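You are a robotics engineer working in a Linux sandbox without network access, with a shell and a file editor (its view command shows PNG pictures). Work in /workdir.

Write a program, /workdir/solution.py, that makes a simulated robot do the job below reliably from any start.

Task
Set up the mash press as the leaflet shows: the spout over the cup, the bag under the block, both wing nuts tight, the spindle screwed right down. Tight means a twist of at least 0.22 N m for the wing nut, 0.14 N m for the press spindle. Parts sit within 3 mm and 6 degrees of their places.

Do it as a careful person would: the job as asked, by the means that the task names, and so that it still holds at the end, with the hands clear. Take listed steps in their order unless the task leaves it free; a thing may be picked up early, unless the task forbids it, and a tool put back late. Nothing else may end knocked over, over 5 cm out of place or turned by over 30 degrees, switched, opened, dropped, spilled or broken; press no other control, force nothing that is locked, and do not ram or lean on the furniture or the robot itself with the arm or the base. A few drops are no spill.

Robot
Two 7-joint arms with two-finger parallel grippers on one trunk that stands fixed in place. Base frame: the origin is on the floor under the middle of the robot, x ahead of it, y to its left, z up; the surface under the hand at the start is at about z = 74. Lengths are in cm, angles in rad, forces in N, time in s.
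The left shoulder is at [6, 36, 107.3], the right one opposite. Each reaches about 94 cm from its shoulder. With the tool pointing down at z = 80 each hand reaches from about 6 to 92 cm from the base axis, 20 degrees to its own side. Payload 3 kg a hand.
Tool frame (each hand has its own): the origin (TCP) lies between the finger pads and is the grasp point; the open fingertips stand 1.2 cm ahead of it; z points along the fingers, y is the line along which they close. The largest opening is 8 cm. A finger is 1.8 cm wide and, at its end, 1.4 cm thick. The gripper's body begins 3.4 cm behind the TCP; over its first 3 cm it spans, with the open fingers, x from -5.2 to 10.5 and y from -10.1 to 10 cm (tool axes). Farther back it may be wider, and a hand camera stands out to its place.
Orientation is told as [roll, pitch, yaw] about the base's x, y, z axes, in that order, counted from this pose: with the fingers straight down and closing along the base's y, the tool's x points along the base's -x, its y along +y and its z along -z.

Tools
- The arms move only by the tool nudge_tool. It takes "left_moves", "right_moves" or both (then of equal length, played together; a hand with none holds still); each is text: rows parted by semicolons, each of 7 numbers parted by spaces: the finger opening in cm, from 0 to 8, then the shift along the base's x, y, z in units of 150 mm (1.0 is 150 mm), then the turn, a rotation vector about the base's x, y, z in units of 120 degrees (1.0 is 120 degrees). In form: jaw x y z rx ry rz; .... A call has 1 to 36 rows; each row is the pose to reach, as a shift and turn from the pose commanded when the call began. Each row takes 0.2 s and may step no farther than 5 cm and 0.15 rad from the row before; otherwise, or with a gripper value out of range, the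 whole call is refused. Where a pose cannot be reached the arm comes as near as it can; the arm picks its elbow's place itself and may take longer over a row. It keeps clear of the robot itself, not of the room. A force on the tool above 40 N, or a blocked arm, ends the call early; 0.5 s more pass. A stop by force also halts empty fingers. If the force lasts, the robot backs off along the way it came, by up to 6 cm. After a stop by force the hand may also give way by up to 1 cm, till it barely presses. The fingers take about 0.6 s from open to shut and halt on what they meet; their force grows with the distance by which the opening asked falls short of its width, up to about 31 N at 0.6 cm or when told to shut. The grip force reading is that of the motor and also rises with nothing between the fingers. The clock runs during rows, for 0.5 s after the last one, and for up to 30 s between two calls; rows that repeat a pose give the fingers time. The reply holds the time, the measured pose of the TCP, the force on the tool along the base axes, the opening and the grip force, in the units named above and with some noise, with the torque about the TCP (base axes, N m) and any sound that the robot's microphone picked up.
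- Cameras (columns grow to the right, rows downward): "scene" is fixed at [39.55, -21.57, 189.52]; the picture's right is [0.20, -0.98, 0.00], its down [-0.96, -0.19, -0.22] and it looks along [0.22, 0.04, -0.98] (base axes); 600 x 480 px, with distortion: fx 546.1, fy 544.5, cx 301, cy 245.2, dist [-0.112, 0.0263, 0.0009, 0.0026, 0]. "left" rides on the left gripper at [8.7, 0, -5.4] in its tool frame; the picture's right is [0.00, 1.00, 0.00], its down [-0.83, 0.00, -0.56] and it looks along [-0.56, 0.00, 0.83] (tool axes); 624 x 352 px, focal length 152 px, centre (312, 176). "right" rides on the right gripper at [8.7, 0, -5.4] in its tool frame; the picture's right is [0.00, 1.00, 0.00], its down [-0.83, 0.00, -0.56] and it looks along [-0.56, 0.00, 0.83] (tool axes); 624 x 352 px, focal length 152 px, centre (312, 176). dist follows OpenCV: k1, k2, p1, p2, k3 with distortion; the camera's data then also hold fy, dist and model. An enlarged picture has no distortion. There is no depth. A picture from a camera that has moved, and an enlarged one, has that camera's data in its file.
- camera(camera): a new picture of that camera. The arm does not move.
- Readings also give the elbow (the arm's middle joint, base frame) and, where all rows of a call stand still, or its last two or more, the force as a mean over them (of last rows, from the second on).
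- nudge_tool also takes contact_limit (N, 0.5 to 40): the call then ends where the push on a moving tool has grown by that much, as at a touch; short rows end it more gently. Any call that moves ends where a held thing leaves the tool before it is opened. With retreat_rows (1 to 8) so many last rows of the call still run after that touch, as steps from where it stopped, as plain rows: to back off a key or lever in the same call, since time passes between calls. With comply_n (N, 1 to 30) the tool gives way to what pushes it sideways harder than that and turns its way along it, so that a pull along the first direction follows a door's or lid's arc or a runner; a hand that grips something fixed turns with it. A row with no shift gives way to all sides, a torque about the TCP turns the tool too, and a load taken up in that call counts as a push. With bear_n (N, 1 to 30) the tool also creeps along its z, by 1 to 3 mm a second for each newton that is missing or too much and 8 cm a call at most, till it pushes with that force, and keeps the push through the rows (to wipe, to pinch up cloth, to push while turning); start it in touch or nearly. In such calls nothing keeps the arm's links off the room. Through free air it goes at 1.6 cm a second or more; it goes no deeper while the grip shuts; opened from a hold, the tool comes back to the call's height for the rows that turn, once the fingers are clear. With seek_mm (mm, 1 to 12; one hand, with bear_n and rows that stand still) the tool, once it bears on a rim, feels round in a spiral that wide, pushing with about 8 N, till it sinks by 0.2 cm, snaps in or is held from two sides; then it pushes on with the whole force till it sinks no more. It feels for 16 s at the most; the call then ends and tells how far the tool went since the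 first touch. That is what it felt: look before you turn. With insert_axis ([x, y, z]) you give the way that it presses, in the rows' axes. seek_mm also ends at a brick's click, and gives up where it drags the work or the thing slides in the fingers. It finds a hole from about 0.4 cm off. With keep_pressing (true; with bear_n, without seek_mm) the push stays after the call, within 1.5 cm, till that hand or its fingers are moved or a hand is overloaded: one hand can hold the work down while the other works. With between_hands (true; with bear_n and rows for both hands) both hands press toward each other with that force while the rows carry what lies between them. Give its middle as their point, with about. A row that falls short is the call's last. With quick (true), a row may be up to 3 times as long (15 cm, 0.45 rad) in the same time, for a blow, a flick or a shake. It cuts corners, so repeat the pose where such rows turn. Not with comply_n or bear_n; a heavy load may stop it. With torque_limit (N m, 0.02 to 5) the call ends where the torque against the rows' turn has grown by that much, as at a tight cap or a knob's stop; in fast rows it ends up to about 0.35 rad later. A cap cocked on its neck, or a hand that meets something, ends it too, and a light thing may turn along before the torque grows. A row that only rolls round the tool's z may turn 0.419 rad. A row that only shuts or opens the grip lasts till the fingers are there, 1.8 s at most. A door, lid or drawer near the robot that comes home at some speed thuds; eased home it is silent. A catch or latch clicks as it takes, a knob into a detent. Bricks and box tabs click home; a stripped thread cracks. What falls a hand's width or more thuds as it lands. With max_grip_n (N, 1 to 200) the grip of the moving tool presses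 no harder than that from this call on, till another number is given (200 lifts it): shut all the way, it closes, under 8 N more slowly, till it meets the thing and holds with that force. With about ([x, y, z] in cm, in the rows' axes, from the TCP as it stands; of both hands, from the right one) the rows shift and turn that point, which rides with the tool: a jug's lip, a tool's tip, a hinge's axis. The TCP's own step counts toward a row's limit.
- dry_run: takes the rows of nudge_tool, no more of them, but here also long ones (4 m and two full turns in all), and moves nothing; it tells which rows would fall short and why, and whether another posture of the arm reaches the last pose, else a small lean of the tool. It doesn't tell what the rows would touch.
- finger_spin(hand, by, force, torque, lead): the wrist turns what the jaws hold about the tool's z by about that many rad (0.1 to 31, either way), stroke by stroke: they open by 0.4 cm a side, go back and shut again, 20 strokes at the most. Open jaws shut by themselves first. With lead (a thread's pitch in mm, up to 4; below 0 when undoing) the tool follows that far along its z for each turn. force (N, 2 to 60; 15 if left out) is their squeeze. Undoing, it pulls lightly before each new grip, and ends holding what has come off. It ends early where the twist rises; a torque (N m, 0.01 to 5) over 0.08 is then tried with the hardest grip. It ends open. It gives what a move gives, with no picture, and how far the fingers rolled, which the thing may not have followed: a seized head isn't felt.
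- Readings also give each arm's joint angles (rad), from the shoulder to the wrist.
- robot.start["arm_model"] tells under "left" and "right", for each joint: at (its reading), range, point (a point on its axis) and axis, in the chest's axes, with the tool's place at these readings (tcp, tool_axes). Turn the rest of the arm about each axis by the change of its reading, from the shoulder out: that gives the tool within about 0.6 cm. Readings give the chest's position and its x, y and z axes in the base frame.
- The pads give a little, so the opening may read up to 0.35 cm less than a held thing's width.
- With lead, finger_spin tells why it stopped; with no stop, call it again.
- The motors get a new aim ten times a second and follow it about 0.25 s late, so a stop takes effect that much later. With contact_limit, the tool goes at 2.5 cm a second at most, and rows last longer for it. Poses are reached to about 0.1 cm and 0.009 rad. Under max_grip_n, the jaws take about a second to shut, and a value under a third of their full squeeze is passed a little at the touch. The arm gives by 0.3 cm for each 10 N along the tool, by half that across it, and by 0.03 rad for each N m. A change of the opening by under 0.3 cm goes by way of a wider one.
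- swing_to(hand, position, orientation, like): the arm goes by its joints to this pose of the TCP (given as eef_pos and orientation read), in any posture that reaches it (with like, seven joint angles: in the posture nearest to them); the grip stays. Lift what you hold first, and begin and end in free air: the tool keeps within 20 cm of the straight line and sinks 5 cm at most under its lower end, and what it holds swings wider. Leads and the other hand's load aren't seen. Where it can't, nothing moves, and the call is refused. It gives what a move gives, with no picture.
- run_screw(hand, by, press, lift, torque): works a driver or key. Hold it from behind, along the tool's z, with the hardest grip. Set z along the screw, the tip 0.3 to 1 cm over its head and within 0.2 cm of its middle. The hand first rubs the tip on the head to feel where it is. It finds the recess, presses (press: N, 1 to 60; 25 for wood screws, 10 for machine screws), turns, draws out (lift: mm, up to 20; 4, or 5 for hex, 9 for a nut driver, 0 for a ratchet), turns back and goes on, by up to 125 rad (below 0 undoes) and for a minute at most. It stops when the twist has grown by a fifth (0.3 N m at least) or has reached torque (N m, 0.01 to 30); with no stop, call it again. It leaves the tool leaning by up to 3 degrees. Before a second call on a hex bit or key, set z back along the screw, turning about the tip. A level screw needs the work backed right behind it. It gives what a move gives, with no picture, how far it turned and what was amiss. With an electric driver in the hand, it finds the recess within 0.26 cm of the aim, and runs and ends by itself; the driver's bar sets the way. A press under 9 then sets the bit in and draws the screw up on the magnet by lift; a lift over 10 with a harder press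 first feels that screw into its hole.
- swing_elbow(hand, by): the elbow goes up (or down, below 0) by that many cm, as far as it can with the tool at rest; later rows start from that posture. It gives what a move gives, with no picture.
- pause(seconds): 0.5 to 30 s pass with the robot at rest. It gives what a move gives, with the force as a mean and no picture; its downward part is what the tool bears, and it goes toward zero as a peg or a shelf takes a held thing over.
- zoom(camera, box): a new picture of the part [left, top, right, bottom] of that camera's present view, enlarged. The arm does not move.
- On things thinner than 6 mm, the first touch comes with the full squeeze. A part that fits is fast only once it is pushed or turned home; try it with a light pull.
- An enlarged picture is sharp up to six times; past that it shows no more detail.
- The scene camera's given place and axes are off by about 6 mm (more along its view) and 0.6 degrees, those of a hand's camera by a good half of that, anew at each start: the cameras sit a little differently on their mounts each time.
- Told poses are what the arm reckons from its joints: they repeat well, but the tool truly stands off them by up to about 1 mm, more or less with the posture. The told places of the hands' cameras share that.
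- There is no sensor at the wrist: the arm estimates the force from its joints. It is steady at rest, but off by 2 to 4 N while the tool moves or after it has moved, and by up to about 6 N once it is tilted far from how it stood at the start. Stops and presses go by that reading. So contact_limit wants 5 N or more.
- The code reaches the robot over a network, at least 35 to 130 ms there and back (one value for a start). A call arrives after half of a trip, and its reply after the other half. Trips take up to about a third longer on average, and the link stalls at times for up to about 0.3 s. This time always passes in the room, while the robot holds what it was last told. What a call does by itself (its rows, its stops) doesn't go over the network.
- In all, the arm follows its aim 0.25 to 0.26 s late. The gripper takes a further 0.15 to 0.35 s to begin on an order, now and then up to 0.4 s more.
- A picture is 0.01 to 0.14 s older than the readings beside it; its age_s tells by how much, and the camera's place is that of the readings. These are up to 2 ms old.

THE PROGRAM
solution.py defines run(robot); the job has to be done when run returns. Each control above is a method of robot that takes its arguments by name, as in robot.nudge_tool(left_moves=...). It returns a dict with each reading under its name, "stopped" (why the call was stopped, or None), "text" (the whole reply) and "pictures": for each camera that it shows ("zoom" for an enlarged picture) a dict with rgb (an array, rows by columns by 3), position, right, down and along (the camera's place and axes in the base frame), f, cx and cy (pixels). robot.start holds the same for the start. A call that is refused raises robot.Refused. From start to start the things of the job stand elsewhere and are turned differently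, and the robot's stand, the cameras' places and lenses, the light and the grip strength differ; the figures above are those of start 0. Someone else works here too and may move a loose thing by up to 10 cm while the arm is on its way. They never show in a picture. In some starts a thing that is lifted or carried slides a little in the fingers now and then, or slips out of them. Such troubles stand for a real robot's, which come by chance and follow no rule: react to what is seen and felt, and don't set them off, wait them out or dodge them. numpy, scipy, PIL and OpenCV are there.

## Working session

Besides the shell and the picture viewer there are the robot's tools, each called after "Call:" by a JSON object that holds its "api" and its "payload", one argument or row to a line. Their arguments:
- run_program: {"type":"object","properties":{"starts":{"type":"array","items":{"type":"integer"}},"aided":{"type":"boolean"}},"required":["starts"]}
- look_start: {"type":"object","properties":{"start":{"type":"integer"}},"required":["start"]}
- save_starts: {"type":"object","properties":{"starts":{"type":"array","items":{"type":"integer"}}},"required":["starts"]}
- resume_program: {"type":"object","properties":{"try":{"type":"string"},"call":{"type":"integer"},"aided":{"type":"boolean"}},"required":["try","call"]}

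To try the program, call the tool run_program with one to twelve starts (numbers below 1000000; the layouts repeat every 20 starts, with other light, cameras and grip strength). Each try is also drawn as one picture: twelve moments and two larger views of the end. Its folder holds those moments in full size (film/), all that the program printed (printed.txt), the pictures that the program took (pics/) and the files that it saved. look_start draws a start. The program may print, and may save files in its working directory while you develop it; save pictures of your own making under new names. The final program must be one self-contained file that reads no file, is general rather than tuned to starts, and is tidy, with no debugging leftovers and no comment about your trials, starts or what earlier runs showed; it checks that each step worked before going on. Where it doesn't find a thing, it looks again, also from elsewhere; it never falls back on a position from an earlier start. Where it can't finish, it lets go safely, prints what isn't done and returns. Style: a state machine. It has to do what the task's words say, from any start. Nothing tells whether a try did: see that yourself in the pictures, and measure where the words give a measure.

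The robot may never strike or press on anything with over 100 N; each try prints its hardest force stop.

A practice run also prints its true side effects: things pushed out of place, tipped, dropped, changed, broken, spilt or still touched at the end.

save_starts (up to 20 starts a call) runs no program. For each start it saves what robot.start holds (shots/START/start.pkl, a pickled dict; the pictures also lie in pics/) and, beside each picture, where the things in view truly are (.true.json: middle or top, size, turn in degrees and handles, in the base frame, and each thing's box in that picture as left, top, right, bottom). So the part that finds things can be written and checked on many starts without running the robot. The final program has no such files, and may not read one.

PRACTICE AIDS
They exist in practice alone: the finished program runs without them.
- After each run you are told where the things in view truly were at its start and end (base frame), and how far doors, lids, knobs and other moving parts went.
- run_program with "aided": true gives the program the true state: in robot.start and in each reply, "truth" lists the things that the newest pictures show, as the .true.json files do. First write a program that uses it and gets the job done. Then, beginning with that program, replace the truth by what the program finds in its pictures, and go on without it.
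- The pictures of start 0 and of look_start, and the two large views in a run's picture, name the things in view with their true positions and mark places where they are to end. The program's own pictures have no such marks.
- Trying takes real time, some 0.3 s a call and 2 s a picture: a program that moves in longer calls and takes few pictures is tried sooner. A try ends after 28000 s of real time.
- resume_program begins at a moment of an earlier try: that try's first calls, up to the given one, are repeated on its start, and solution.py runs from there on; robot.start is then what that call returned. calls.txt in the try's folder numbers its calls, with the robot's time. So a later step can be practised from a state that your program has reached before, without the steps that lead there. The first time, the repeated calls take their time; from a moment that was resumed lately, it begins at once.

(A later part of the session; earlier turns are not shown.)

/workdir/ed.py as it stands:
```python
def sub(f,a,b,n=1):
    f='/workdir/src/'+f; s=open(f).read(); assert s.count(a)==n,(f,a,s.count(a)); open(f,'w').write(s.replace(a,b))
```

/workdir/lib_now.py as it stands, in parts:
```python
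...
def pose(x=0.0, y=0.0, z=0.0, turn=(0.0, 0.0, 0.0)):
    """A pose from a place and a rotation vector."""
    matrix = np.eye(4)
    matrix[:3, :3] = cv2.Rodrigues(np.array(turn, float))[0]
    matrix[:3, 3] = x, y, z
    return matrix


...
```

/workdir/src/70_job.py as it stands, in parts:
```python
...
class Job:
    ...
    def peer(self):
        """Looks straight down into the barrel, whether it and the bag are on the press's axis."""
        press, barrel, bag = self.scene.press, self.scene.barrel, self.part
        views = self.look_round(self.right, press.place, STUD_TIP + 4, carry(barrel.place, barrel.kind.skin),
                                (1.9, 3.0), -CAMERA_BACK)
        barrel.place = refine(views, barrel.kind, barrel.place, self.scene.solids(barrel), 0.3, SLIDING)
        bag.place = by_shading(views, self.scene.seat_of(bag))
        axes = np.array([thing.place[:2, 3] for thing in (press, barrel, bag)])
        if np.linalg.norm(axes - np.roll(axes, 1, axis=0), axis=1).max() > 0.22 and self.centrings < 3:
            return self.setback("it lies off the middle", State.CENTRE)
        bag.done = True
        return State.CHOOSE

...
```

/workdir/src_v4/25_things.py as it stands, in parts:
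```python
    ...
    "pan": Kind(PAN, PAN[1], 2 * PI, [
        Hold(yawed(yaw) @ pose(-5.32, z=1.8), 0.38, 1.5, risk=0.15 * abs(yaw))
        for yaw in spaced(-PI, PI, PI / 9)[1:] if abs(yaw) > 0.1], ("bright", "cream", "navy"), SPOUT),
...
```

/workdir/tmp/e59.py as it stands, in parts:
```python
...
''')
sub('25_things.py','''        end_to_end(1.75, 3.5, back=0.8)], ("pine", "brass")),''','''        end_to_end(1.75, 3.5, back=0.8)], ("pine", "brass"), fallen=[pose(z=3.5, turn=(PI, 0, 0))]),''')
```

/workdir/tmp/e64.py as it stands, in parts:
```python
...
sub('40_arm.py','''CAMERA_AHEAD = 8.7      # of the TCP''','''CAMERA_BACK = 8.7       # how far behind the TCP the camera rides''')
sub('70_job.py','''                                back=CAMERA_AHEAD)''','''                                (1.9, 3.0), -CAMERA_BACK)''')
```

Call:
{"api": "run_program", "payload": {
  "starts": [68,69,70,71,72,74],
  "aided": true
}}

```text
start 68: the program ran to its end; ended at 489 s after 227 calls; force stops 0; side effects: none; picture: runs/058_start68/film.png
truly, at the start (base frame, cm): drip cup middle [50.6, -6.7, 75.8], turned -69.0 degrees; drip pan middle [62.5, 11.7, 75.0], turned 169.0 degrees; perforated barrel middle [84.1, -1.3, 77.3], turned -70.0 degrees; cassava mash bag middle [79.1, 11.3, 76.6], turned 4.0 degrees; pressing block middle [83.8, -32.1, 75.8], turned -1.0 degrees; cross beam middle [51.5, -28.1, 75.4], turned 121.0 degrees; wing nut middle [65.0, -29.8, 75.2], turned 0.0 degrees; wing nut middle [62.8, -33.7, 75.2], turned 172.0 degrees; press spindle middle [70.7, -39.7, 75.5], turned -134.0 degrees; new millstone middle [64.6, -57.5, 76.5], turned -80.0 degrees; spindle holder middle [78.1, -43.5, 75.8], turned -90.0 degrees
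truly, at the end (base frame, cm): drip cup middle [62.0, -14.0, 76.4], turned -147.0 degrees; drip pan middle [70.3, -14.1, 79.5], turned -91.0 degrees; perforated barrel middle [72.0, -14.0, 82.2], turned -158.0 degrees; cassava mash bag middle [72.1, -13.9, 82.0], turned -16.0 degrees; pressing block middle [83.8, -32.1, 75.8], turned -1.0 degrees; cross beam middle [51.5, -28.1, 75.4], turned 121.0 degrees; wing nut middle [65.0, -29.8, 75.2], turned 0.0 degrees; wing nut middle [62.8, -33.7, 75.2], turned 172.0 degrees; press spindle middle [70.7, -39.7, 75.5], turned -134.0 degrees; spindle holder middle [78.1, -43.5, 75.8], turned -90.0 degrees; leaflet middle [100.1, -15.0, 87.3], turned -89.0 degrees
cup: it is not where it was
barrel: it slipped from the fingers
bag: it slipped from the fingers
bag: it lies off the middle
peer [0.06 0.3 ] [0.08 0.17] [(' pan', [70.3, -13.9]), ('rrel', [72.1, -13.8]), (' bag', [72.1, -13.6])]
peer [-0.03  0.12] [-0.07  0.01] [(' pan', [70.3, -14.1]), ('rrel', [72.0, -14.0]), (' bag', [72.1, -13.9])]

start 69: the program ran to its end; ended at 346 s after 152 calls; force stops 0; side effects: none; picture: runs/058_start69/film.png
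truly, at the start (base frame, cm): drip cup middle [55.3, -8.6, 75.8], turned 133.0 degrees; drip pan middle [62.7, 7.9, 75.0], turned -146.0 degrees; perforated barrel middle [78.3, -10.7, 77.3], turned 39.0 degrees; cassava mash bag middle [79.2, 10.1, 76.6], turned -128.0 degrees; pressing block middle [73.8, -38.0, 75.8], turned 128.0 degrees; cross beam middle [44.5, -31.9, 75.4], turned 27.0 degrees; wing nut middle [62.6, -36.2, 75.2], turned -135.0 degrees; wing nut middle [60.6, -45.6, 75.2], turned -162.0 degrees; press spindle middle [83.9, -46.9, 75.5], turned -4.0 degrees; new millstone middle [59.6, -62.5, 76.5], turned -80.0 degrees
truly, at the end (base frame, cm): drip cup middle [57.1, -18.9, 76.4], turned 129.0 degrees; drip pan middle [65.4, -19.0, 79.5], turned -91.0 degrees; perforated barrel middle [67.1, -19.0, 82.2], turned 37.0 degrees; cassava mash bag middle [67.0, -18.9, 82.0], turned -118.0 degrees; pressing block middle [73.8, -38.0, 75.8], turned 128.0 degrees; cross beam middle [44.5, -31.9, 75.4], turned 27.0 degrees; wing nut middle [62.6, -36.2, 75.2], turned -135.0 degrees; wing nut middle [60.6, -45.6, 75.2], turned -162.0 degrees; press spindle middle [83.9, -46.9, 75.5], turned -4.0 degrees; spindle holder middle [73.0, -48.5, 75.8], turned -90.0 degrees; leaflet middle [95.0, -17.7, 87.3], turned -90.0 degrees
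bag: it lies off the middle
peer [-0.27  0.21] [-0.07  0.11] [(' pan', [65.3, -18.9]), ('rrel', [67.0, -18.9]), (' bag', [66.8, -18.7])]
peer [-0.09  0.09] [ 0.08 -0.02] [(' pan', [65.4, -19.0]), ('rrel', [67.1, -19.0]), (' bag', [67.0, -18.9])]

start 70: the program ran to its end; ended at 359 s after 161 calls; force stops 0; side effects: none; picture: runs/058_start70/film.png
truly, at the start (base frame, cm): drip cup middle [53.9, -15.0, 75.8], turned 37.0 degrees; drip pan middle [62.4, 20.2, 75.0], turned 100.0 degrees; perforated barrel middle [67.1, 2.7, 77.3], turned 46.0 degrees; cassava mash bag middle [82.7, 8.8, 76.6], turned 58.0 degrees; pressing block middle [82.9, -31.9, 75.8], turned 173.0 degrees; cross beam middle [54.3, -41.5, 75.4], turned 21.0 degrees; wing nut middle [70.3, -31.7, 75.2], turned 100.0 degrees; wing nut middle [67.6, -40.9, 75.2], turned -94.0 degrees; press spindle middle [78.0, -48.1, 75.5], turned 109.0 degrees
truly, at the end (base frame, cm): drip cup middle [62.1, -14.0, 76.4], turned 21.0 degrees; drip pan middle [70.3, -14.1, 79.5], turned -89.0 degrees; perforated barrel middle [72.1, -14.0, 82.2], turned 23.0 degrees; cassava mash bag middle [72.2, -13.9, 82.0], turned -39.0 degrees; pressing block middle [82.9, -31.9, 75.8], turned 173.0 degrees; cross beam middle [54.3, -41.5, 75.4], turned 21.0 degrees; wing nut middle [70.3, -31.7, 75.2], turned 100.0 degrees; wing nut middle [67.6, -40.9, 75.2], turned -94.0 degrees; press spindle middle [78.0, -48.1, 75.5], turned 109.0 degrees; spindle holder middle [76.4, -42.8, 75.8], turned -94.0 degrees; leaflet middle [99.0, -15.9, 87.3], turned -89.0 degrees
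bag: it lies off the middle
peer [0.33 0.18] [0.21 0.12] [(' pan', [70.4, -14.0]), ('rrel', [72.2, -13.9]), (' bag', [72.4, -13.8])]
peer [0.06 0.09] [ 0.07 -0.02] [(' pan', [70.3, -14.1]), ('rrel', [72.1, -14.0]), (' bag', [72.2, -13.9])]

start 71: the program ran to its end; ended at 293 s after 146 calls; force stops 0; side effects: none; picture: runs/058_start71/film.png
truly, at the start (base frame, cm): drip cup middle [54.2, -6.4, 75.8], turned -33.0 degrees; drip pan middle [50.9, 13.8, 75.0], turned -28.0 degrees; perforated barrel middle [78.6, -12.0, 77.3], turned 28.0 degrees; cassava mash bag middle [67.0, 3.5, 76.6], turned -85.0 degrees; pressing block middle [79.1, -37.0, 75.8], turned -100.0 degrees; cross beam middle [48.3, -30.2, 75.4], turned -78.0 degrees; wing nut middle [69.4, -39.2, 75.2], turned 87.0 degrees; wing nut middle [55.6, -44.2, 75.2], turned -13.0 degrees; press spindle middle [83.6, -48.2, 75.5], turned 109.0 degrees; new millstone middle [59.6, -62.5, 76.5], turned -80.0 degrees; spindle holder middle [73.0, -48.5, 75.8], turned -90.0 degrees
truly, at the end (base frame, cm): drip cup middle [57.1, -19.0, 76.4], turned -63.0 degrees; drip pan middle [65.3, -19.0, 79.5], turned -89.0 degrees; perforated barrel middle [67.1, -19.0, 82.2], turned 42.0 degrees; cassava mash bag middle [67.3, -19.0, 82.0], turned -93.0 degrees; pressing block middle [79.1, -37.0, 75.8], turned -100.0 degrees; cross beam middle [48.3, -30.2, 75.4], turned -78.0 degrees; wing nut middle [69.4, -39.2, 75.2], turned 87.0 degrees; wing nut middle [55.6, -44.2, 75.2], turned -13.0 degrees; press spindle middle [83.6, -48.2, 75.5], turned 109.0 degrees; leaflet middle [94.4, -19.0, 87.3], turned -90.0 degrees; spindle holder middle [73.0, -48.5, 75.8], turned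 -90.0 degrees
pan: could not grip it
peer [0.18 0.  ] [0.11 0.01] [(' pan', [65.3, -19.0]), ('rrel', [67.1, -19.0]), (' bag', [67.3, -19.0])]

start 72: the program ran to its end; ended at 432 s after 206 calls; force stops 0; side effects: none; picture: runs/058_start72/film.png
truly, at the start (base frame, cm): drip cup middle [56.9, -8.4, 75.8], turned 42.0 degrees; drip pan middle [60.7, 6.5, 75.0], turned -24.0 degrees; perforated barrel middle [79.8, 11.8, 77.3], turned 61.0 degrees; cassava mash bag middle [69.4, 21.8, 76.6], turned -129.0 degrees; pressing block middle [83.4, -30.5, 75.8], turned -104.0 degrees; cross beam middle [42.7, -26.4, 75.4], turned 60.0 degrees; wing nut middle [69.4, -38.3, 75.2], turned 166.0 degrees; wing nut middle [68.5, -45.5, 75.2], turned 5.0 degrees; press spindle middle [93.5, -45.2, 75.5], turned -174.0 degrees
truly, at the end (base frame, cm): drip cup middle [62.1, -14.0, 76.4], turned -48.0 degrees; drip pan middle [70.4, -13.9, 79.5], turned -91.0 degrees; perforated barrel middle [72.1, -14.0, 82.2], turned -84.0 degrees; cassava mash bag middle [72.1, -14.2, 82.0], turned -175.0 degrees; pressing block middle [83.4, -30.5, 75.8], turned -104.0 degrees; cross beam middle [42.7, -26.4, 75.4], turned 60.0 degrees; wing nut middle [69.4, -38.3, 75.2], turned 166.0 degrees; wing nut middle [68.5, -45.5, 75.2], turned 5.0 degrees; press spindle middle [93.5, -45.2, 75.5], turned -174.0 degrees; spindle holder middle [78.0, -43.5, 75.8], turned -90.0 degrees; leaflet middle [99.4, -14.0, 87.3], turned -90.0 degrees
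barrel: it is not where it was
bag: it lies off the middle
peer [-0.09 -0.33] [-0.04 -0.11] [(' pan', [70.4, -14.1]), ('rrel', [72.0, -14.2]), (' bag', [72.1, -14.4])]
peer [-0.03 -0.12] [0.01 0.04] [(' pan', [70.4, -13.9]), ('rrel', [72.1, -14.0]), (' bag', [72.1, -14.2])]

start 74: the program ran to its end; ended at 538 s after 231 calls; force stops 0; side effects: none; picture: runs/058_start74/film.png
truly, at the start (base frame, cm): drip cup middle [64.9, 1.2, 75.8], turned 171.0 degrees; drip pan middle [67.8, 12.5, 75.0], turned 78.0 degrees; perforated barrel middle [82.6, 13.3, 77.3], turned -39.0 degrees; cassava mash bag middle [78.0, 24.6, 76.6], turned -165.0 degrees; pressing block middle [86.4, -25.4, 75.8], turned -63.0 degrees; cross beam middle [52.8, -25.2, 75.4], turned -117.0 degrees; wing nut middle [73.9, -25.5, 75.2], turned -163.0 degrees; wing nut middle [64.3, -33.3, 75.2], turned 101.0 degrees; press spindle middle [87.0, -41.0, 75.5], turned -125.0 degrees
truly, at the end (base frame, cm): drip cup middle [67.1, -9.0, 76.4], turned 51.0 degrees; drip pan middle [75.3, -8.9, 79.5], turned -91.0 degrees; perforated barrel middle [77.0, -8.9, 82.2], turned -69.0 degrees; cassava mash bag middle [77.0, -9.1, 82.0], turned 141.0 degrees; pressing block middle [86.4, -25.4, 75.8], turned -63.0 degrees; cross beam middle [52.8, -25.2, 75.4], turned -117.0 degrees; wing nut middle [73.9, -25.5, 75.2], turned -163.0 degrees; wing nut middle [64.3, -33.3, 75.2], turned 101.0 degrees; press spindle middle [87.0, -41.0, 75.5], turned -125.0 degrees; leaflet middle [104.1, -3.8, 87.3], turned -89.0 degrees; spindle holder middle [91.6, -37.6, 75.8], turned -111.0 degrees
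bag: it is not where it was
bag: it lies off the middle
peer [-0.09 -0.33] [ 0.03 -0.13] [(' pan', [75.4, -9.0]), ('rrel', [77.0, -9.1]), (' bag', [77.0, -9.4])]
peer [-0.09 -0.09] [-0.02  0.06] [(' pan', [75.3, -8.9]), ('rrel', [77.0, -8.9]), (' bag', [77.0, -9.1])]
```

```bash
cd /workdir && cat > tmp/e65.py <<'E'
from ed import sub
sub('70_job.py','''.max() > 0.22 and self.centrings < 3:''','''.max() > 0.2 and self.centrings < 2:''')
E
PYTHONPATH=. python3 tmp/e65.py; grep -n "could not grip" -B16 -A6 runs/058_start71/log.txt | cut -c1-230
```

```text
51-   belief 0.80 edge 0.89 colour 0.83 spill 0.07 views [54, 56]
52-   seen [ 57.04 -19.01  76.52] tilt 2.0 | true [57.1, -19.0, 76.4] yaw -63.0 tilt 0 err [-0.06 -0.01  0.12] off seat [-0.11 -0.05  0.12 -0.75  1.81  0.22]
53-== CHOOSE cup @56 t=126
54-== PLAN pan @56 t=126
55-   plan right hold 7 cost 0.5 grasp [47.86 11.86 75.8   2.32 -0.    0.  ] release [ 62.09 -17.17  80.3    1.22  -0.     0.  ] seats True tipped 0.00>0.00 cpu 0.9
56-== APPROACH pan @56 t=126
57-   #57 t=130 r n11 p=[47.86, 11.88, 83.99] o=[-0.002, 0.002, 2.32] F=[-2.5, 1.9, -0.4] Tz=0.17 w=2.51 el=129 q1=0.5 q5=-0.3 
58-   #58 elbow swing_elbow [25.7, -21.3, 128.79] q5=-0.3 None
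59-   #59 t=132 r n2 p=[47.85, 11.89, 81.75] o=[0.002, 0.002, 2.32] F=[-3.7, -0.5, -0.4] Tz=0.38 w=1.61 el=128 q1=0.5 q5=-0.3 
60-   belief 0.56 edge 0.80 colour 0.50 spill 0.12 views [60]
61-   place [51.   13.92 75.  ] tilt 0.0 | true [50.9, 13.8, 75.0] yaw -28.0 tilt 0 err [0.1  0.12 0.  ] cpu 0.3
62-== GRIP pan @60 t=132
63-   #61 elbow swing_elbow [22.9, -17.49, 128.21] q5=-0.0 None
64-   #62 t=138 r n3 p=[47.84, 11.83, 78.3] o=[0.002, -0.003, 2.311] F=[-1.7, 1.7, 1.1] Tz=0.12 w=1.61 el=126 q1=0.8 q5=-0.0 
65-   #63 t=140 r n10 p=[47.89, 11.9, 76.17] o=[0.0, -0.003, 2.311] F=[-1.4, 0.3, 0.2] Tz=0.24 w=1.61 el=125 q1=0.8 q5=-0.0 stopped in row 10 (right hand): the force on the tool changed by as much as was asked; the commanded pose 
66-   #64 t=142 r n3 p=[47.91, 11.91, 82.13] o=[0.0, -0.003, 2.311] F=[-1.1, 0.8, -0.1] Tz=0.22 w=1.61 el=128 q1=0.8 q5=-0.0 
67:pan: could not grip it
68-== SEARCH pan @64 t=142
69-   #65 t=147 r n21 p=[34.01, -50.02, 112.0] o=[0.002, 0.002, 0.002] F=[-2.2, -0.2, -1.0] Tz=0.03 w=1.58 el=134 q1=-0.0 q5=-0.3 
70-   #66 t=150 l n14 p=[47.3, 5.93, 100.99] o=[0.0, -0.004, 1.134] F=[1.0, -0.9, -1.2] Tz=-0.15 w=8.0 el=139 q1=-0.8 q5=0.2 
71-   #68 elbow swing_elbow [10.51, 30.2, 139.11] q5=0.1 None
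72-   #69 t=155 l n15 p=[42.47, 19.14, 101.01] o=[0.0, -0.002, -0.435] F=[-1.2, -1.8, -0.7] Tz=-0.16 w=8.0 el=139 q1=-0.1 q5=0.3 
73-   #71 elbow swing_elbow [1.2, 33.8, 139.5] q5=0.2 None
```

```bash
cd /workdir && cat > tmp/e66.py <<'E'
from ed import sub
sub('25_things.py','''pose(-5.32, z=1.8), 0.38, 1.5, risk''','''pose(-5.32, z=1.8), 0.38, 1.3, risk''')
E
PYTHONPATH=. python3 tmp/e66.py; echo '{}' > dev.json; ./build.sh dev; rm -rf src_v5; cp -r src src_v5; cat summ.py | head -30; df -h /workdir | tail -1
```

```text
2058 solution.py
import sys,re,glob,pickle,numpy as np
for d in sorted(sum([glob.glob(f'/workdir/runs/{a}*') for a in sys.argv[1:]],[])):
    try: L=open(d+'/log.txt').read().split('\n')
    except Exception: continue
    out=[];st=None;prev=None;miss={};plans=[];errs=[]
    for i,l in enumerate(L):
        if l.startswith('=='):
            w=l.split(); prev=st; st=(w[1],w[2]); at=w[-2]
            if st==prev and st[0]=='SEAT': miss[st[1]]=miss.get(st[1],0)+1
        elif l and not l.startswith(' '): out.append(f'[{at}] '+l)
        elif 'slid' in l:
            s=float(re.search(r'slid (\S+)',l)[1])
            if s>0.25: out.append(f"[{at}] {st[1]} slid {s} "+l[l.index('change'):].replace('  ',' '))
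        elif l.startswith('   belief') and st[0] in('APPROACH','INSPECT'):
            b=float(l.split()[1])
            if .2<b<.45: out.append(f'[{at}] {st} belief {b}')
        elif l.startswith('   plan'): w=l.split(); plans.append(f"{st[1][:2]}{w[1][0].upper()}{w[3]}{'' if 'seats True' in l else '>'}")
        elif 'leant' in l or 'above 40' in l or 'blocked' in l: out.append(f'[{at}] '+l[-150:])
        elif 'STOP' in l or 'stopped in' in l:
            if st[0] not in('SEAT','SCREW','SET_DOWN') and 'left the tool' not in l: out.append(f'[{at}] {st} stop '+l[l.index('stopped'):][:90])
    print(d.split('/')[-1],' '.join(plans),'| misses',miss); [print('    ',o) for o in out]
/dev/vda        252G  7.9G   74G  10% /
```

Call:
{"api": "run_program", "payload": {
  "starts": [75,76,77,78,79,80,82,83],
  "aided": true
}}

```text
start 75: the program ran to its end; ended at 914 s after 523 calls; force stops 0; side effects: none; picture: runs/059_start75/film.png
truly, at the start (base frame, cm): drip cup middle [48.7, -9.8, 75.8], turned -139.0 degrees; drip pan middle [61.2, 8.8, 75.0], turned 27.0 degrees; perforated barrel middle [78.7, -17.3, 77.3], turned 169.0 degrees; cassava mash bag middle [83.6, 8.1, 76.6], turned 95.0 degrees; pressing block middle [76.3, -38.6, 75.8], turned -135.0 degrees; cross beam middle [40.0, -44.9, 75.4], turned 127.0 degrees; wing nut middle [48.9, -31.2, 75.2], turned -153.0 degrees; wing nut middle [63.6, -42.3, 75.2], turned 173.0 degrees; press spindle middle [84.2, -47.5, 75.5], turned -7.0 degrees; new millstone middle [59.6, -62.5, 76.5], turned -80.0 degrees
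truly, at the end (base frame, cm): drip cup middle [57.0, -19.0, 76.4], turned 173.0 degrees; drip pan middle [65.3, -19.0, 79.5], turned -91.0 degrees; perforated barrel middle [67.1, -18.9, 82.2], turned -101.0 degrees; cassava mash bag middle [67.0, -19.0, 82.0], turned -18.0 degrees; pressing block middle [67.0, -18.9, 86.4], turned -34.0 degrees; cross beam middle [67.0, -19.0, 91.4], turned -90.0 degrees; wing nut middle [67.1, -11.2, 93.2], turned -173.0 degrees; wing nut middle [67.1, -26.8, 93.2], turned 164.0 degrees; press spindle middle [67.0, -19.0, 93.2], turned 124.0 degrees
peer [-0.12  0.  ] [0.02 0.05] [(' pan', [65.3, -19.0]), ('rrel', [67.0, -18.9]), (' bag', [66.9, -19.0])]
The press is set up.

start 76: the program ran to its end; ended at 933 s after 494 calls; force stops 0; side effects: none; picture: runs/059_start76/film.png
truly, at the start (base frame, cm): drip cup middle [44.9, -11.9, 75.8], turned 172.0 degrees; drip pan middle [55.1, 15.6, 75.0], turned 22.0 degrees; perforated barrel middle [71.5, 7.4, 77.3], turned 146.0 degrees; cassava mash bag middle [73.3, 24.8, 76.6], turned -56.0 degrees; pressing block middle [77.9, -33.8, 75.8], turned -105.0 degrees; cross beam middle [56.3, -36.0, 75.4], turned -76.0 degrees; wing nut middle [54.5, -17.5, 75.2], turned -121.0 degrees; wing nut middle [64.2, -36.7, 75.2], turned 53.0 degrees; press spindle middle [88.9, -41.5, 75.5], turned -34.0 degrees; new millstone middle [64.6, -57.5, 76.5], turned -80.0 degrees; spindle holder middle [78.0, -43.5, 75.8], turned -90.0 degrees
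truly, at the end (base frame, cm): drip cup middle [62.1, -13.9, 76.4], turned 119.0 degrees; drip pan middle [70.4, -14.0, 79.5], turned -90.0 degrees; perforated barrel middle [72.1, -13.9, 82.2], turned 145.0 degrees; cassava mash bag middle [72.0, -13.9, 82.0], turned -89.0 degrees; pressing block middle [72.1, -13.9, 86.4], turned -161.0 degrees; cross beam middle [72.1, -13.9, 91.4], turned -90.0 degrees; wing nut middle [72.1, -6.2, 93.2], turned 176.0 degrees; wing nut middle [72.1, -21.8, 93.2], turned -4.0 degrees; press spindle middle [72.1, -13.9, 93.2], turned 101.0 degrees
peer [-0.09  0.12] [0.06 0.13] [(' pan', [70.4, -14.0]), ('rrel', [72.1, -13.9]), (' bag', [72.0, -13.9])]
The press is set up.

start 77: the program ran to its end; ended at 886 s after 494 calls; force stops 0; side effects: none; picture: runs/059_start77/film.png
truly, at the start (base frame, cm): drip cup middle [46.6, -11.2, 75.8], turned -166.0 degrees; drip pan middle [54.2, 6.3, 75.0], turned 82.0 degrees; perforated barrel middle [79.1, -14.5, 77.3], turned -178.0 degrees; cassava mash bag middle [73.2, 0.2, 76.6], turned -65.0 degrees; pressing block middle [77.7, -38.0, 75.8], turned -131.0 degrees; cross beam middle [45.0, -27.6, 75.4], turned 130.0 degrees; wing nut middle [59.1, -42.0, 75.2], turned -126.0 degrees; wing nut middle [63.4, -51.5, 75.2], turned 148.0 degrees; press spindle middle [81.3, -49.7, 75.5], turned 177.0 degrees
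truly, at the end (base frame, cm): drip cup middle [57.0, -19.0, 76.4], turned 145.0 degrees; drip pan middle [65.4, -18.9, 79.5], turned -90.0 degrees; perforated barrel middle [67.0, -19.0, 82.2], turned -92.0 degrees; cassava mash bag middle [67.0, -19.0, 82.0], turned -65.0 degrees; pressing block middle [67.1, -19.0, 86.4], turned -52.0 degrees; cross beam middle [67.1, -18.9, 91.4], turned -90.0 degrees; wing nut middle [67.1, -26.8, 93.2], turned 172.0 degrees; wing nut middle [67.1, -11.2, 93.2], turned 180.0 degrees; press spindle middle [67.1, -18.9, 93.2], turned -147.0 degrees
peer [-0.15  0.  ] [ 0.   -0.01] [(' pan', [65.4, -18.9]), ('rrel', [67.0, -19.0]), (' bag', [67.0, -19.0])]
The press is set up.

start 78: the program ran to its end; ended at 173 s after 75 calls; force stops 0; side effects: none; picture: runs/059_start78/film.png
truly, at the start (base frame, cm): drip cup middle [58.0, 2.8, 75.8], turned -140.0 degrees; drip pan middle [61.0, 18.5, 75.0], turned 33.0 degrees; perforated barrel middle [75.8, 7.0, 77.3], turned 116.0 degrees; cassava mash bag middle [88.1, 15.5, 76.6], turned -72.0 degrees; pressing block middle [81.1, -30.3, 75.8], turned 12.0 degrees; cross beam middle [52.3, -12.0, 75.4], turned -56.0 degrees; wing nut middle [62.1, -34.7, 75.2], turned -154.0 degrees; wing nut middle [58.8, -40.7, 75.2], turned -94.0 degrees; press spindle middle [93.8, -42.2, 75.5], turned -43.0 degrees
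truly, at the end (base frame, cm): drip cup middle [58.0, 2.8, 75.8], turned -140.0 degrees; drip pan middle [61.0, 18.5, 75.0], turned 33.0 degrees; perforated barrel middle [75.8, 7.0, 77.3], turned 116.0 degrees; cassava mash bag middle [88.1, 15.5, 76.6], turned -72.0 degrees; pressing block middle [81.1, -30.3, 75.8], turned 12.0 degrees; cross beam middle [52.3, -12.0, 75.4], turned -56.0 degrees; wing nut middle [62.1, -34.7, 75.2], turned -154.0 degrees; wing nut middle [58.8, -40.7, 75.2], turned -94.0 degrees; press spindle middle [93.8, -42.2, 75.5], turned -43.0 degrees
Not done: cup, pan, barrel, bag, block, beam, nut, nut, spindle

start 79: the program ran to its end; ended at 1745 s after 630 calls; force stops 0; side effects: mp cup is still touched; picture: runs/059_start79/film.png
truly, at the start (base frame, cm): drip cup middle [55.1, -2.6, 75.8], turned -141.0 degrees; drip pan middle [52.0, 13.8, 75.0], turned -94.0 degrees; perforated barrel middle [82.4, -26.6, 77.3], turned 66.0 degrees; cassava mash bag middle [74.2, 18.8, 76.6], turned 143.0 degrees; pressing block middle [76.2, -38.9, 75.8], turned -44.0 degrees; cross beam middle [59.9, -40.2, 75.4], turned -92.0 degrees; wing nut middle [66.9, -34.8, 75.2], turned 82.0 degrees; wing nut middle [69.8, -48.6, 75.2], turned -92.0 degrees; press spindle middle [83.5, -45.5, 75.5], turned 21.0 degrees
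truly, at the end (base frame, cm): drip cup middle [34.0, -49.9, 110.1], turned 141.0 degrees; drip pan middle [52.0, 13.8, 75.0], turned -94.0 degrees; perforated barrel middle [82.4, -26.6, 77.3], turned 66.0 degrees; cassava mash bag middle [74.2, 18.8, 76.6], turned 143.0 degrees; pressing block middle [76.2, -38.9, 75.8], turned -44.0 degrees; cross beam middle [59.9, -40.2, 75.4], turned -92.0 degrees; wing nut middle [66.9, -34.8, 75.2], turned 82.0 degrees; wing nut middle [69.8, -48.6, 75.2], turned -92.0 degrees; press spindle middle [83.5, -45.5, 75.5], turned 21.0 degrees
cup: it is not where it was
cup: it slipped from the fingers
cup: it is not in its seat
cup: not found on the table
cup: it is not in its seat
cup: not found on the table
cup: it is not in its seat
cup: not found on the table
cup: it is not in its seat
cup: not found on the table
cup: it is not in its seat
cup: not found on the table
cup: it is not in its seat
cup: not found on the table
cup: it is not in its seat
cup: not found on the table
cup: it is not in its seat
cup: not found on the table
cup: it is not in its seat
cup: not found on the table
cup: it is not in its seat
cup: not found on the table
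cup: it is not in its seat
cup: not found on the table
cup: it is not in its seat
cup: not found on the table
cup: it is not in its seat
cup: not found on the table
cup: it is not in its seat
cup: not found on the table
cup: it is not in its seat
cup: not found on the table
cup: it is not in its seat
cup: not found on the table
cup: it is not in its seat
cup: not found on the table
cup: it is not in its seat
cup: not found on the table
cup: it is not in its seat
Not done: cup, pan, barrel, bag, block, beam, nut, nut, spindle

start 80: the program ran to its end; ended at 942 s after 492 calls; force stops 0; side effects: none; picture: runs/059_start80/film.png
truly, at the start (base frame, cm): drip cup middle [55.3, -14.2, 75.8], turned -124.0 degrees; drip pan middle [48.5, 3.6, 75.0], turned -102.0 degrees; perforated barrel middle [73.6, 9.4, 77.3], turned -120.0 degrees; cassava mash bag middle [86.4, 17.8, 76.6], turned -116.0 degrees; pressing block middle [80.3, -33.4, 75.8], turned -52.0 degrees; cross beam middle [56.5, -31.0, 75.4], turned -66.0 degrees; wing nut middle [69.5, -30.9, 75.2], turned -88.0 degrees; wing nut middle [64.6, -44.7, 75.2], turned 72.0 degrees; press spindle middle [92.8, -42.0, 75.5], turned 46.0 degrees
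truly, at the end (base frame, cm): drip cup middle [62.1, -13.9, 76.4], turned -113.0 degrees; drip pan middle [70.4, -14.0, 79.5], turned -91.0 degrees; perforated barrel middle [72.1, -14.0, 82.2], turned -93.0 degrees; cassava mash bag middle [72.2, -14.1, 82.0], turned 130.0 degrees; pressing block middle [72.2, -13.9, 86.4], turned 64.0 degrees; cross beam middle [72.1, -13.9, 91.4], turned -90.0 degrees; wing nut middle [72.1, -6.2, 93.2], turned 178.0 degrees; wing nut middle [72.1, -21.8, 93.2], turned 0.0 degrees; press spindle middle [72.1, -13.9, 93.2], turned 101.0 degrees
peer [0.03 0.  ] [0.04 0.05] [(' pan', [70.4, -14.0]), ('rrel', [72.1, -14.0]), (' bag', [72.1, -14.1])]
The press is set up.

start 82: the program ran to its end; ended at 1304 s after 704 calls; force stops 1, the hardest at 40 N; side effects: none; picture: runs/059_start82/film.png
truly, at the start (base frame, cm): drip cup middle [49.6, -11.8, 75.8], turned 171.0 degrees; drip pan middle [59.7, 5.5, 75.0], turned 89.0 degrees; perforated barrel middle [78.6, -8.2, 77.3], turned 154.0 degrees; cassava mash bag middle [75.4, 2.8, 76.6], turned 70.0 degrees; pressing block middle [71.0, -37.4, 75.8], turned -77.0 degrees; cross beam middle [47.4, -42.4, 75.4], turned 126.0 degrees; wing nut middle [52.7, -27.9, 75.2], turned -92.0 degrees; wing nut middle [61.5, -38.9, 75.2], turned -110.0 degrees; press spindle middle [83.1, -49.0, 75.5], turned -161.0 degrees
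truly, at the end (base frame, cm): drip cup middle [57.1, -19.0, 76.4], turned 117.0 degrees; drip pan middle [65.4, -18.9, 79.5], turned -90.0 degrees; perforated barrel middle [67.0, -18.9, 82.2], turned 154.0 degrees; cassava mash bag middle [67.0, -19.1, 82.0], turned 83.0 degrees; pressing block middle [67.0, -18.9, 86.4], turned 2.0 degrees; cross beam middle [67.1, -18.9, 91.4], turned -90.0 degrees; wing nut middle [67.1, -11.2, 93.2], turned -178.0 degrees; wing nut middle [67.1, -26.8, 93.2], turned -1.0 degrees; press spindle middle [67.1, -18.9, 93.2], turned 124.0 degrees
cup: it is not where it was
bag: it lies off the middle
peer [-0.06 -0.3 ] [ 0.03 -0.07] [(' pan', [65.3, -19.0]), ('rrel', [67.1, -19.1]), (' bag', [67.0, -19.4])]
peer [-0.03 -0.09] [-0.03  0.09] [(' pan', [65.4, -18.9]), ('rrel', [67.0, -18.9]), (' bag', [67.0, -19.1])]
nut: it slipped from the fingers
nut: it slipped from the fingers
nut: it slipped from the fingers
nut: it is not in its seat
nut: could not get over it
The press is set up.

start 83: the program ran to its end; ended at 1164 s after 623 calls; force stops 0; side effects: none; picture: runs/059_start83/film.png
truly, at the start (base frame, cm): drip cup middle [52.7, -7.2, 75.8], turned 9.0 degrees; drip pan middle [52.7, 8.5, 75.0], turned -137.0 degrees; perforated barrel middle [82.0, 4.4, 77.3], turned 77.0 degrees; cassava mash bag middle [80.6, 14.4, 76.6], turned -42.0 degrees; pressing block middle [81.2, -33.3, 75.8], turned -66.0 degrees; cross beam middle [47.6, -30.4, 75.4], turned 62.0 degrees; wing nut middle [59.3, -23.8, 75.2], turned 89.0 degrees; wing nut middle [68.2, -30.0, 75.2], turned 23.0 degrees; press spindle middle [62.8, -44.5, 75.5], turned -158.0 degrees; new millstone middle [64.6, -57.5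, 76.5], turned -80.0 degrees
truly, at the end (base frame, cm): drip cup middle [62.1, -14.0, 76.4], turned -36.0 degrees; drip pan middle [70.2, -14.1, 79.5], turned -88.0 degrees; perforated barrel middle [72.0, -14.1, 82.2], turned -29.0 degrees; cassava mash bag middle [72.2, -13.9, 82.0], turned -37.0 degrees; pressing block middle [72.0, -14.1, 86.4], turned 50.0 degrees; cross beam middle [72.0, -14.0, 91.4], turned 90.0 degrees; wing nut middle [72.1, -6.2, 93.2], turned 10.0 degrees; wing nut middle [72.1, -21.8, 93.2], turned -21.0 degrees; press spindle middle [72.0, -14.0, 93.2], turned 135.0 degrees
bag: it lies off the middle
peer [0.21 0.24] [0.06 0.12] [(' pan', [70.3, -14.0]), ('rrel', [72.1, -13.9]), (' bag', [72.4, -13.8])]
peer [0.   0.06] [-0.09 -0.05] [(' pan', [70.2, -14.1]), ('rrel', [72.0, -14.1]), (' bag', [72.2, -13.9])]
nut: it slipped from the fingers
nut: it is not in its seat
nut: it is not where it was
The press is set up.
```

```bash
cd /workdir; grep -v "^   #" runs/059_start78/log.txt | cut -c1-260 | head -20; echo; sed -n '/== PLAN cup/,$p' runs/059_start79/log.txt | cut -c1-250 | head -70
```

```text
== SURVEY  @0 t=0
   found [('press', None), ('leaflet', None), ('leaflet', None), ('new stone', None), ('old stone', None), ('holder', None), ('cup', None), ('pan', None), ('barrel', None), ('bag', None), ('block', None), ('beam', None), ('nut', None), ('nut', None), ('spindle
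   press None mount [0. 0. 0. 0. 0. 0.] cpu 10.3
== SURVEY  @24 t=41
   found [('press', None), ('leaflet', None), ('leaflet', None), ('new stone', None), ('old stone', None), ('holder', None), ('cup', None), ('pan', None), ('barrel', None), ('bag', None), ('block', None), ('beam', None), ('nut', None), ('nut', None), ('spindle
   press None mount [0. 0. 0. 0. 0. 0.] cpu 14.7
== SURVEY  @48 t=94
   found [('press', None), ('leaflet', None), ('leaflet', None), ('new stone', None), ('old stone', None), ('holder', None), ('cup', None), ('pan', None), ('barrel', None), ('bag', None), ('block', None), ('beam', None), ('nut', None), ('nut', None), ('spindle
   press None mount [0. 0. 0. 0. 0. 0.] cpu 9.7
== FINISH  @74 t=160
Not done: cup, pan, barrel, bag, block, beam, nut, nut, spindle

== PLAN cup @33 t=66
   plan right hold 10 cost 0.1 grasp [55.2  -2.48 76.7   1.05 -0.    0.  ] release [ 62.08 -18.98  77.3    0.2   -0.     0.  ] seats True tipped 0.00>0.00 cpu 1.1
== APPROACH cup @33 t=66
   #34 elbow swing_elbow [28.01, -34.68, 131.4] q5=-0.2 None
   #35 t=102 r n20 p=[55.21, -2.46, 84.04] o=[-0.002, -0.002, 1.056] F=[0.4, 2.1, -0.8] Tz=0.09 w=6.4 el=131 q1=0.5 q5=-0.1 
   #36 t=102 r n2 p=[55.15, -2.51, 82.7] o=[-0.002, -0.002, 1.058] F=[0.4, 1.2, 0.7] Tz=0.03 w=6.4 el=131 q1=0.5 q5=-0.1 
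   belief 0.05 edge 0.10 colour 0.03 spill 0.08 views [37]
cup: it is not where it was
   place [55.2  -2.48 75.8 ] tilt 0.0 | true [56.2, 3.7, 75.8] yaw -137.0 tilt 0 err [-1.   -6.18  0.  ] cpu 0.3
== SEARCH cup @37 t=102
   #38 t=107 r n18 p=[49.53, 5.78, 101.01] o=[0.0, 0.0, -0.974] F=[0.9, 2.3, -0.5] Tz=0.03 w=6.4 el=136 q1=0.9 q5=0.0 
   #40 t=111 r n15 p=[46.97, -8.14, 100.97] o=[0.005, 0.002, 0.597] F=[1.5, 0.7, 0.2] Tz=0.04 w=6.4 el=139 q1=0.7 q5=-0.0 
   #42 t=115 r n15 p=[60.85, -10.76, 100.96] o=[-0.002, 0.004, 2.169] F=[-1.9, 0.5, 0.4] Tz=0.04 w=6.4 el=136 q1=0.6 q5=0.1 
   #44 t=119 r n15 p=[63.46, 3.18, 100.98] o=[0.005, 0.0, -2.548] F=[1.2, 0.6, 0.5] Tz=0.13 w=6.4 el=131 q1=0.6 q5=-0.0 
   search 0.72 [56.23  3.69 75.8 ] tilt 0.0 | true [56.2, 3.7, 75.8] yaw -137.0 tilt 0 err [ 0.03 -0.01  0.  ]
   place [56.23  3.69 75.8 ] tilt 0.0 | true [56.2, 3.7, 75.8] yaw -137.0 tilt 0 err [ 0.03 -0.01  0.  ] cpu 0.9
== PLAN cup @45 t=119
   plan right hold 11 cost 0.1 grasp [56.23  3.69 76.7   1.31 -0.    0.  ] release [ 62.08 -18.98  77.3    0.2   -0.     0.  ] seats True tipped 0.00>0.00 cpu 0.8
== APPROACH cup @45 t=119
   #46 t=125 r n21 p=[56.28, 3.64, 84.01] o=[0.0, 0.0, 1.313] F=[0.4, 2.2, 0.4] Tz=0.1 w=6.4 el=129 q1=1.0 q5=0.3 
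   #47 elbow swing_elbow [22.19, -17.31, 128.6] q5=0.3 None
   #48 t=127 r n2 p=[56.25, 3.67, 82.75] o=[0.0, 0.0, 1.314] F=[1.2, 2.4, -0.3] Tz=0.14 w=6.4 el=128 q1=1.0 q5=0.3 
   belief 0.75 edge 0.85 colour 0.68 spill 0.02 views [49]
   place [56.2   3.73 75.8 ] tilt 0.0 | true [56.2, 3.7, 75.8] yaw -137.0 tilt 0 err [0.   0.03 0.  ] cpu 0.2
== GRIP cup @49 t=127
   #50 elbow swing_elbow [22.57, -16.91, 128.0] q5=0.3 None
   #51 t=130 r n3 p=[56.2, 3.69, 79.19] o=[0.002, 0.0, 1.314] F=[-0.2, 0.2, 0.3] Tz=0.05 w=6.4 el=126 q1=0.9 q5=0.3 
   #52 t=133 r n10 p=[56.12, 3.73, 76.68] o=[0.0, 0.0, 1.314] F=[0.6, 0.9, 1.2] Tz=0.12 w=6.4 el=125 q1=0.9 q5=0.3 
   #53 t=135 r n1 p=[56.12, 3.74, 76.69] o=[0.0, 0.0, 1.314] F=[0.6, 1.4, 1.1] Tz=0.07 w=4.66 el=125 q1=0.9 q5=0.3 
   held [56.12  3.74 75.79] tilt 0.0 | true [56.1, 3.7, 75.8] yaw -136.0 tilt 0 err [ 0.02  0.04 -0.01] bias 0.14 change [-0.   -0.04  0.13 -0.11 -0.11  0.  ]
== CARRY cup @54 t=135
   #55 elbow swing_elbow [27.41, -19.01, 125.1] q5=0.0 None
   #56 t=140 r n14 p=[62.07, -18.92, 80.35] o=[0.0, 0.004, 0.197] F=[-1.9, 2.3, 1.3] Tz=0.04 w=4.18 el=130 q1=0.5 q5=0.2 
== SEAT cup @56 t=140
   #57 elbow swing_elbow [27.22, -25.5, 129.78] q5=0.2 None
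   held [ 62.07 -18.92  79.45] tilt 0.2 | true [61.9, -18.8, 76.8] yaw 151.0 tilt 11 err [ 0.17 -0.12  2.65] slid 0.84 change [-0.28 -0.76 -0.   -2.62  3.81 -0.05]
   #59 t=142 r n2 p=[62.07, -18.89, 80.35] o=[0.0, 0.004, 0.197] F=[0.6, 1.9, 1.6] Tz=0.09 w=0.0 el=130 q1=0.5 q5=0.2 stopped in row 1 (right hand): the held thing left the tool; the commanded pose is now the measured one
   #60 t=145 r n9 p=[62.44, -18.89, 78.49] o=[-0.031, -0.033, 0.197] F=[1.0, 0.6, 0.1] Tz=0.02 w=0.0 el=129 q1=0.6 q5=0.2 
   #61 t=147 r n7 p=[62.43, -18.89, 77.12] o=[-0.031, -0.042, 0.197] F=[-3.3, 0.0, 4.4] Tz=0.04 w=0.0 el=128 q1=0.5 q5=0.2 
   #62 t=153 r n1 p=[62.42, -18.88, 77.14] o=[-0.037, -0.04, 0.197] F=[-0.2, 2.0, 2.2] Tz=0.0 w=0.0 el=128 q1=0.6 q5=0.2 
cup: it slipped from the fingers
== INSPECT cup @62 t=153
   #63 elbow swing_elbow [28.6, -24.51, 127.99] q5=0.2 None
   #64 t=156 r n7 p=[62.1, -19.03, 97.5] o=[0.0, 0.002, -0.202] F=[0.6, 0.9, 0.7] Tz=0.04 w=0.0 el=136 q1=0.7 q5=0.1 
   #66 t=160 r n15 p=[62.08, -18.98, 97.55] o=[-0.002, -0.002, 1.396] F=[2.3, 1.4, 1.5] Tz=0.13 w=0.0 el=136 q1=0.5 q5=0.1 
   belief 0.02 edge 0.69 colour 0.00 spill 0.00 views [65, 67]
   seen [ 62.1  -19.12  74.61] tilt 2.7 | true [62.0, -19.2, 96.8] yaw -140.0 tilt 5 err [  0.1    0.08 -22.19] off seat [ 0.1  -0.19 -1.79 -1.43 -2.32 -0.18]
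cup: it is not in its seat
== SEARCH cup @67 t=160
   #68 t=164 r n18 p=[67.38, -17.53, 104.98] o=[-0.002, 0.0, -2.85] F=[0.1, 0.6, 0.4] Tz=0.0 w=0.0 el=135 q1=0.3 q5=0.0 
   #70 t=168 r n15 p=[63.95, -23.75, 104.95] o=[0.0, 0.0, 1.864] F=[0.3, 1.9, 0.1] Tz=0.01 w=0.0 el=137 q1=0.3 q5=0.0 
   #72 t=172 r n15 p=[57.77, -20.4, 105.0] o=[-0.003, -0.003, 0.288] F=[2.0, 0.3, 1.0] Tz=0.11 w=0.04 el=139 q1=0.4 q5=-0.0 
   #74 t=176 r n15 p=[61.12, -14.18, 104.94] o=[-0.003, -0.002, -1.279] F=[1.0, -0.1, -0.3] Tz=-0.14 w=0.04 el=137 q1=0.6 q5=0.0 
== SURVEY cup @75 t=176
   #76 t=184 r n15 p=[33.98, -50.03, 112.03] o=[0.005, -0.002, 0.0] F=[-1.3, 0.5, 1.2] Tz=0.0 w=0.07 el=130 q1=0.3 q5=-0.5 
   #77 t=186 l n9 p=[45.92, 18.93, 106.96] o=[-0.002, 0.251, 0.3] F=[-0.1, -1.8, -0.2] Tz=-0.06 w=7.99 el=140 q1=-0.3 q5=0.3 
   #79 t=188 l n6 p=[67.98, 13.01, 106.95] o=[0.0, 0.0, -0.002] F=[-0.8, -1.7, 0.5] Tz=-0.05 w=7.99 el=133 q1=-0.2 q5=-0.3 
   #81 t=192 l n12 p=[60.03, 19.02, 106.96] o=[0.0, 0.099, -1.267] F=[-0.6, -0.9, 0.6] Tz=-0.09 w=7.99 el=138 q1=-0.4 q5=-0.2 
   #83 t=195 l n14 p=[62.02, 14.98, 107.0] o=[0.0, 0.201, -2.696] F=[-1.6, 0.1, -0.9] Tz=-0.05 w=7.99 el=138 q1=-0.5 q5=-0.3 
   #85 t=201 l n26 p=[34.05, 50.01, 111.99] o=[0.0, 0.0, 0.002] F=[0.3, -1.1, -0.4] Tz=-0.06 w=7.99 el=133 q1=-1.0 q5=0.4 
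   #86 t=204 r n7 p=[46.02, -26.92, 107.0] o=[-0.003, 0.25, 0.3] F=[0.6, 3.0, 0.9] Tz=0.16 w=0.18 el=140 q1=0.8 q5=-0.2 
   #88 t=206 r n9 p=[61.95, -61.08, 106.99] o=[0.0, 0.002, 0.105] F=[-0.2, 2.9, -1.7] Tz=0.1 w=0.18 el=136 q1=0.4 q5=0.3 
   #90 t=208 r n6 p=[72.09, -41.02, 106.97] o=[0.0, 0.001, 0.295] F=[-0.3, 1.2, -0.7] Tz=0.06 w=0.22 el=133 q1=0.5 q5=0.3 
   #92 t=211 r n7 p=[70.01, -12.95, 107.02] o=[-0.003, 0.101, 0.602] F=[-1.5, 0.6, 0.5] Tz=-0.03 w=0.22 el=131 q1=0.8 q5=0.3 
   #94 t=214 r n12 p=[60.03, -22.96, 106.94] o=[0.002, 0.0, 1.868] F=[-0.3, 1.6, 0.2] Tz=0.06 w=0.3 el=139 q1=0.7 q5=0.0 
   #96 t=218 r n14 p=[67.94, -33.01, 107.03] o=[0.004, 0.148, -2.981] F=[-1.7, 1.7, 0.8] Tz=0.08 w=0.3 el=137 q1=0.6 q5=0.1 
   #98 t=226 r n36 p=[58.0, -16.99, 106.99] o=[0.0, 0.0, -0.998] F=[-0.1, 2.4, -0.9] Tz=-0.03 w=0.33 el=139 q1=0.8 q5=0.0 
   found [('press', [72.1, -19.0, -0.0]), ('leaflet', [90.0, -19.0, -0.0]), ('leaflet', [90.2, -81.1, 0.1]), ('new stone', [64.6, -62.5, 0.3]), ('old stone', [79.0, -62.5, 0.1]), ('holder', [78.1, -48.5, 0.1]), ('cup', None), ('pan', [53.8, 13.7, -4.
   press [ 72.08 -18.98  74.     0.     0.    -0.03] mount [ 0.18  0.33  0.45  0.3   0.06 -0.27] cpu 20.1
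== CHOOSE cup @99 t=226
```

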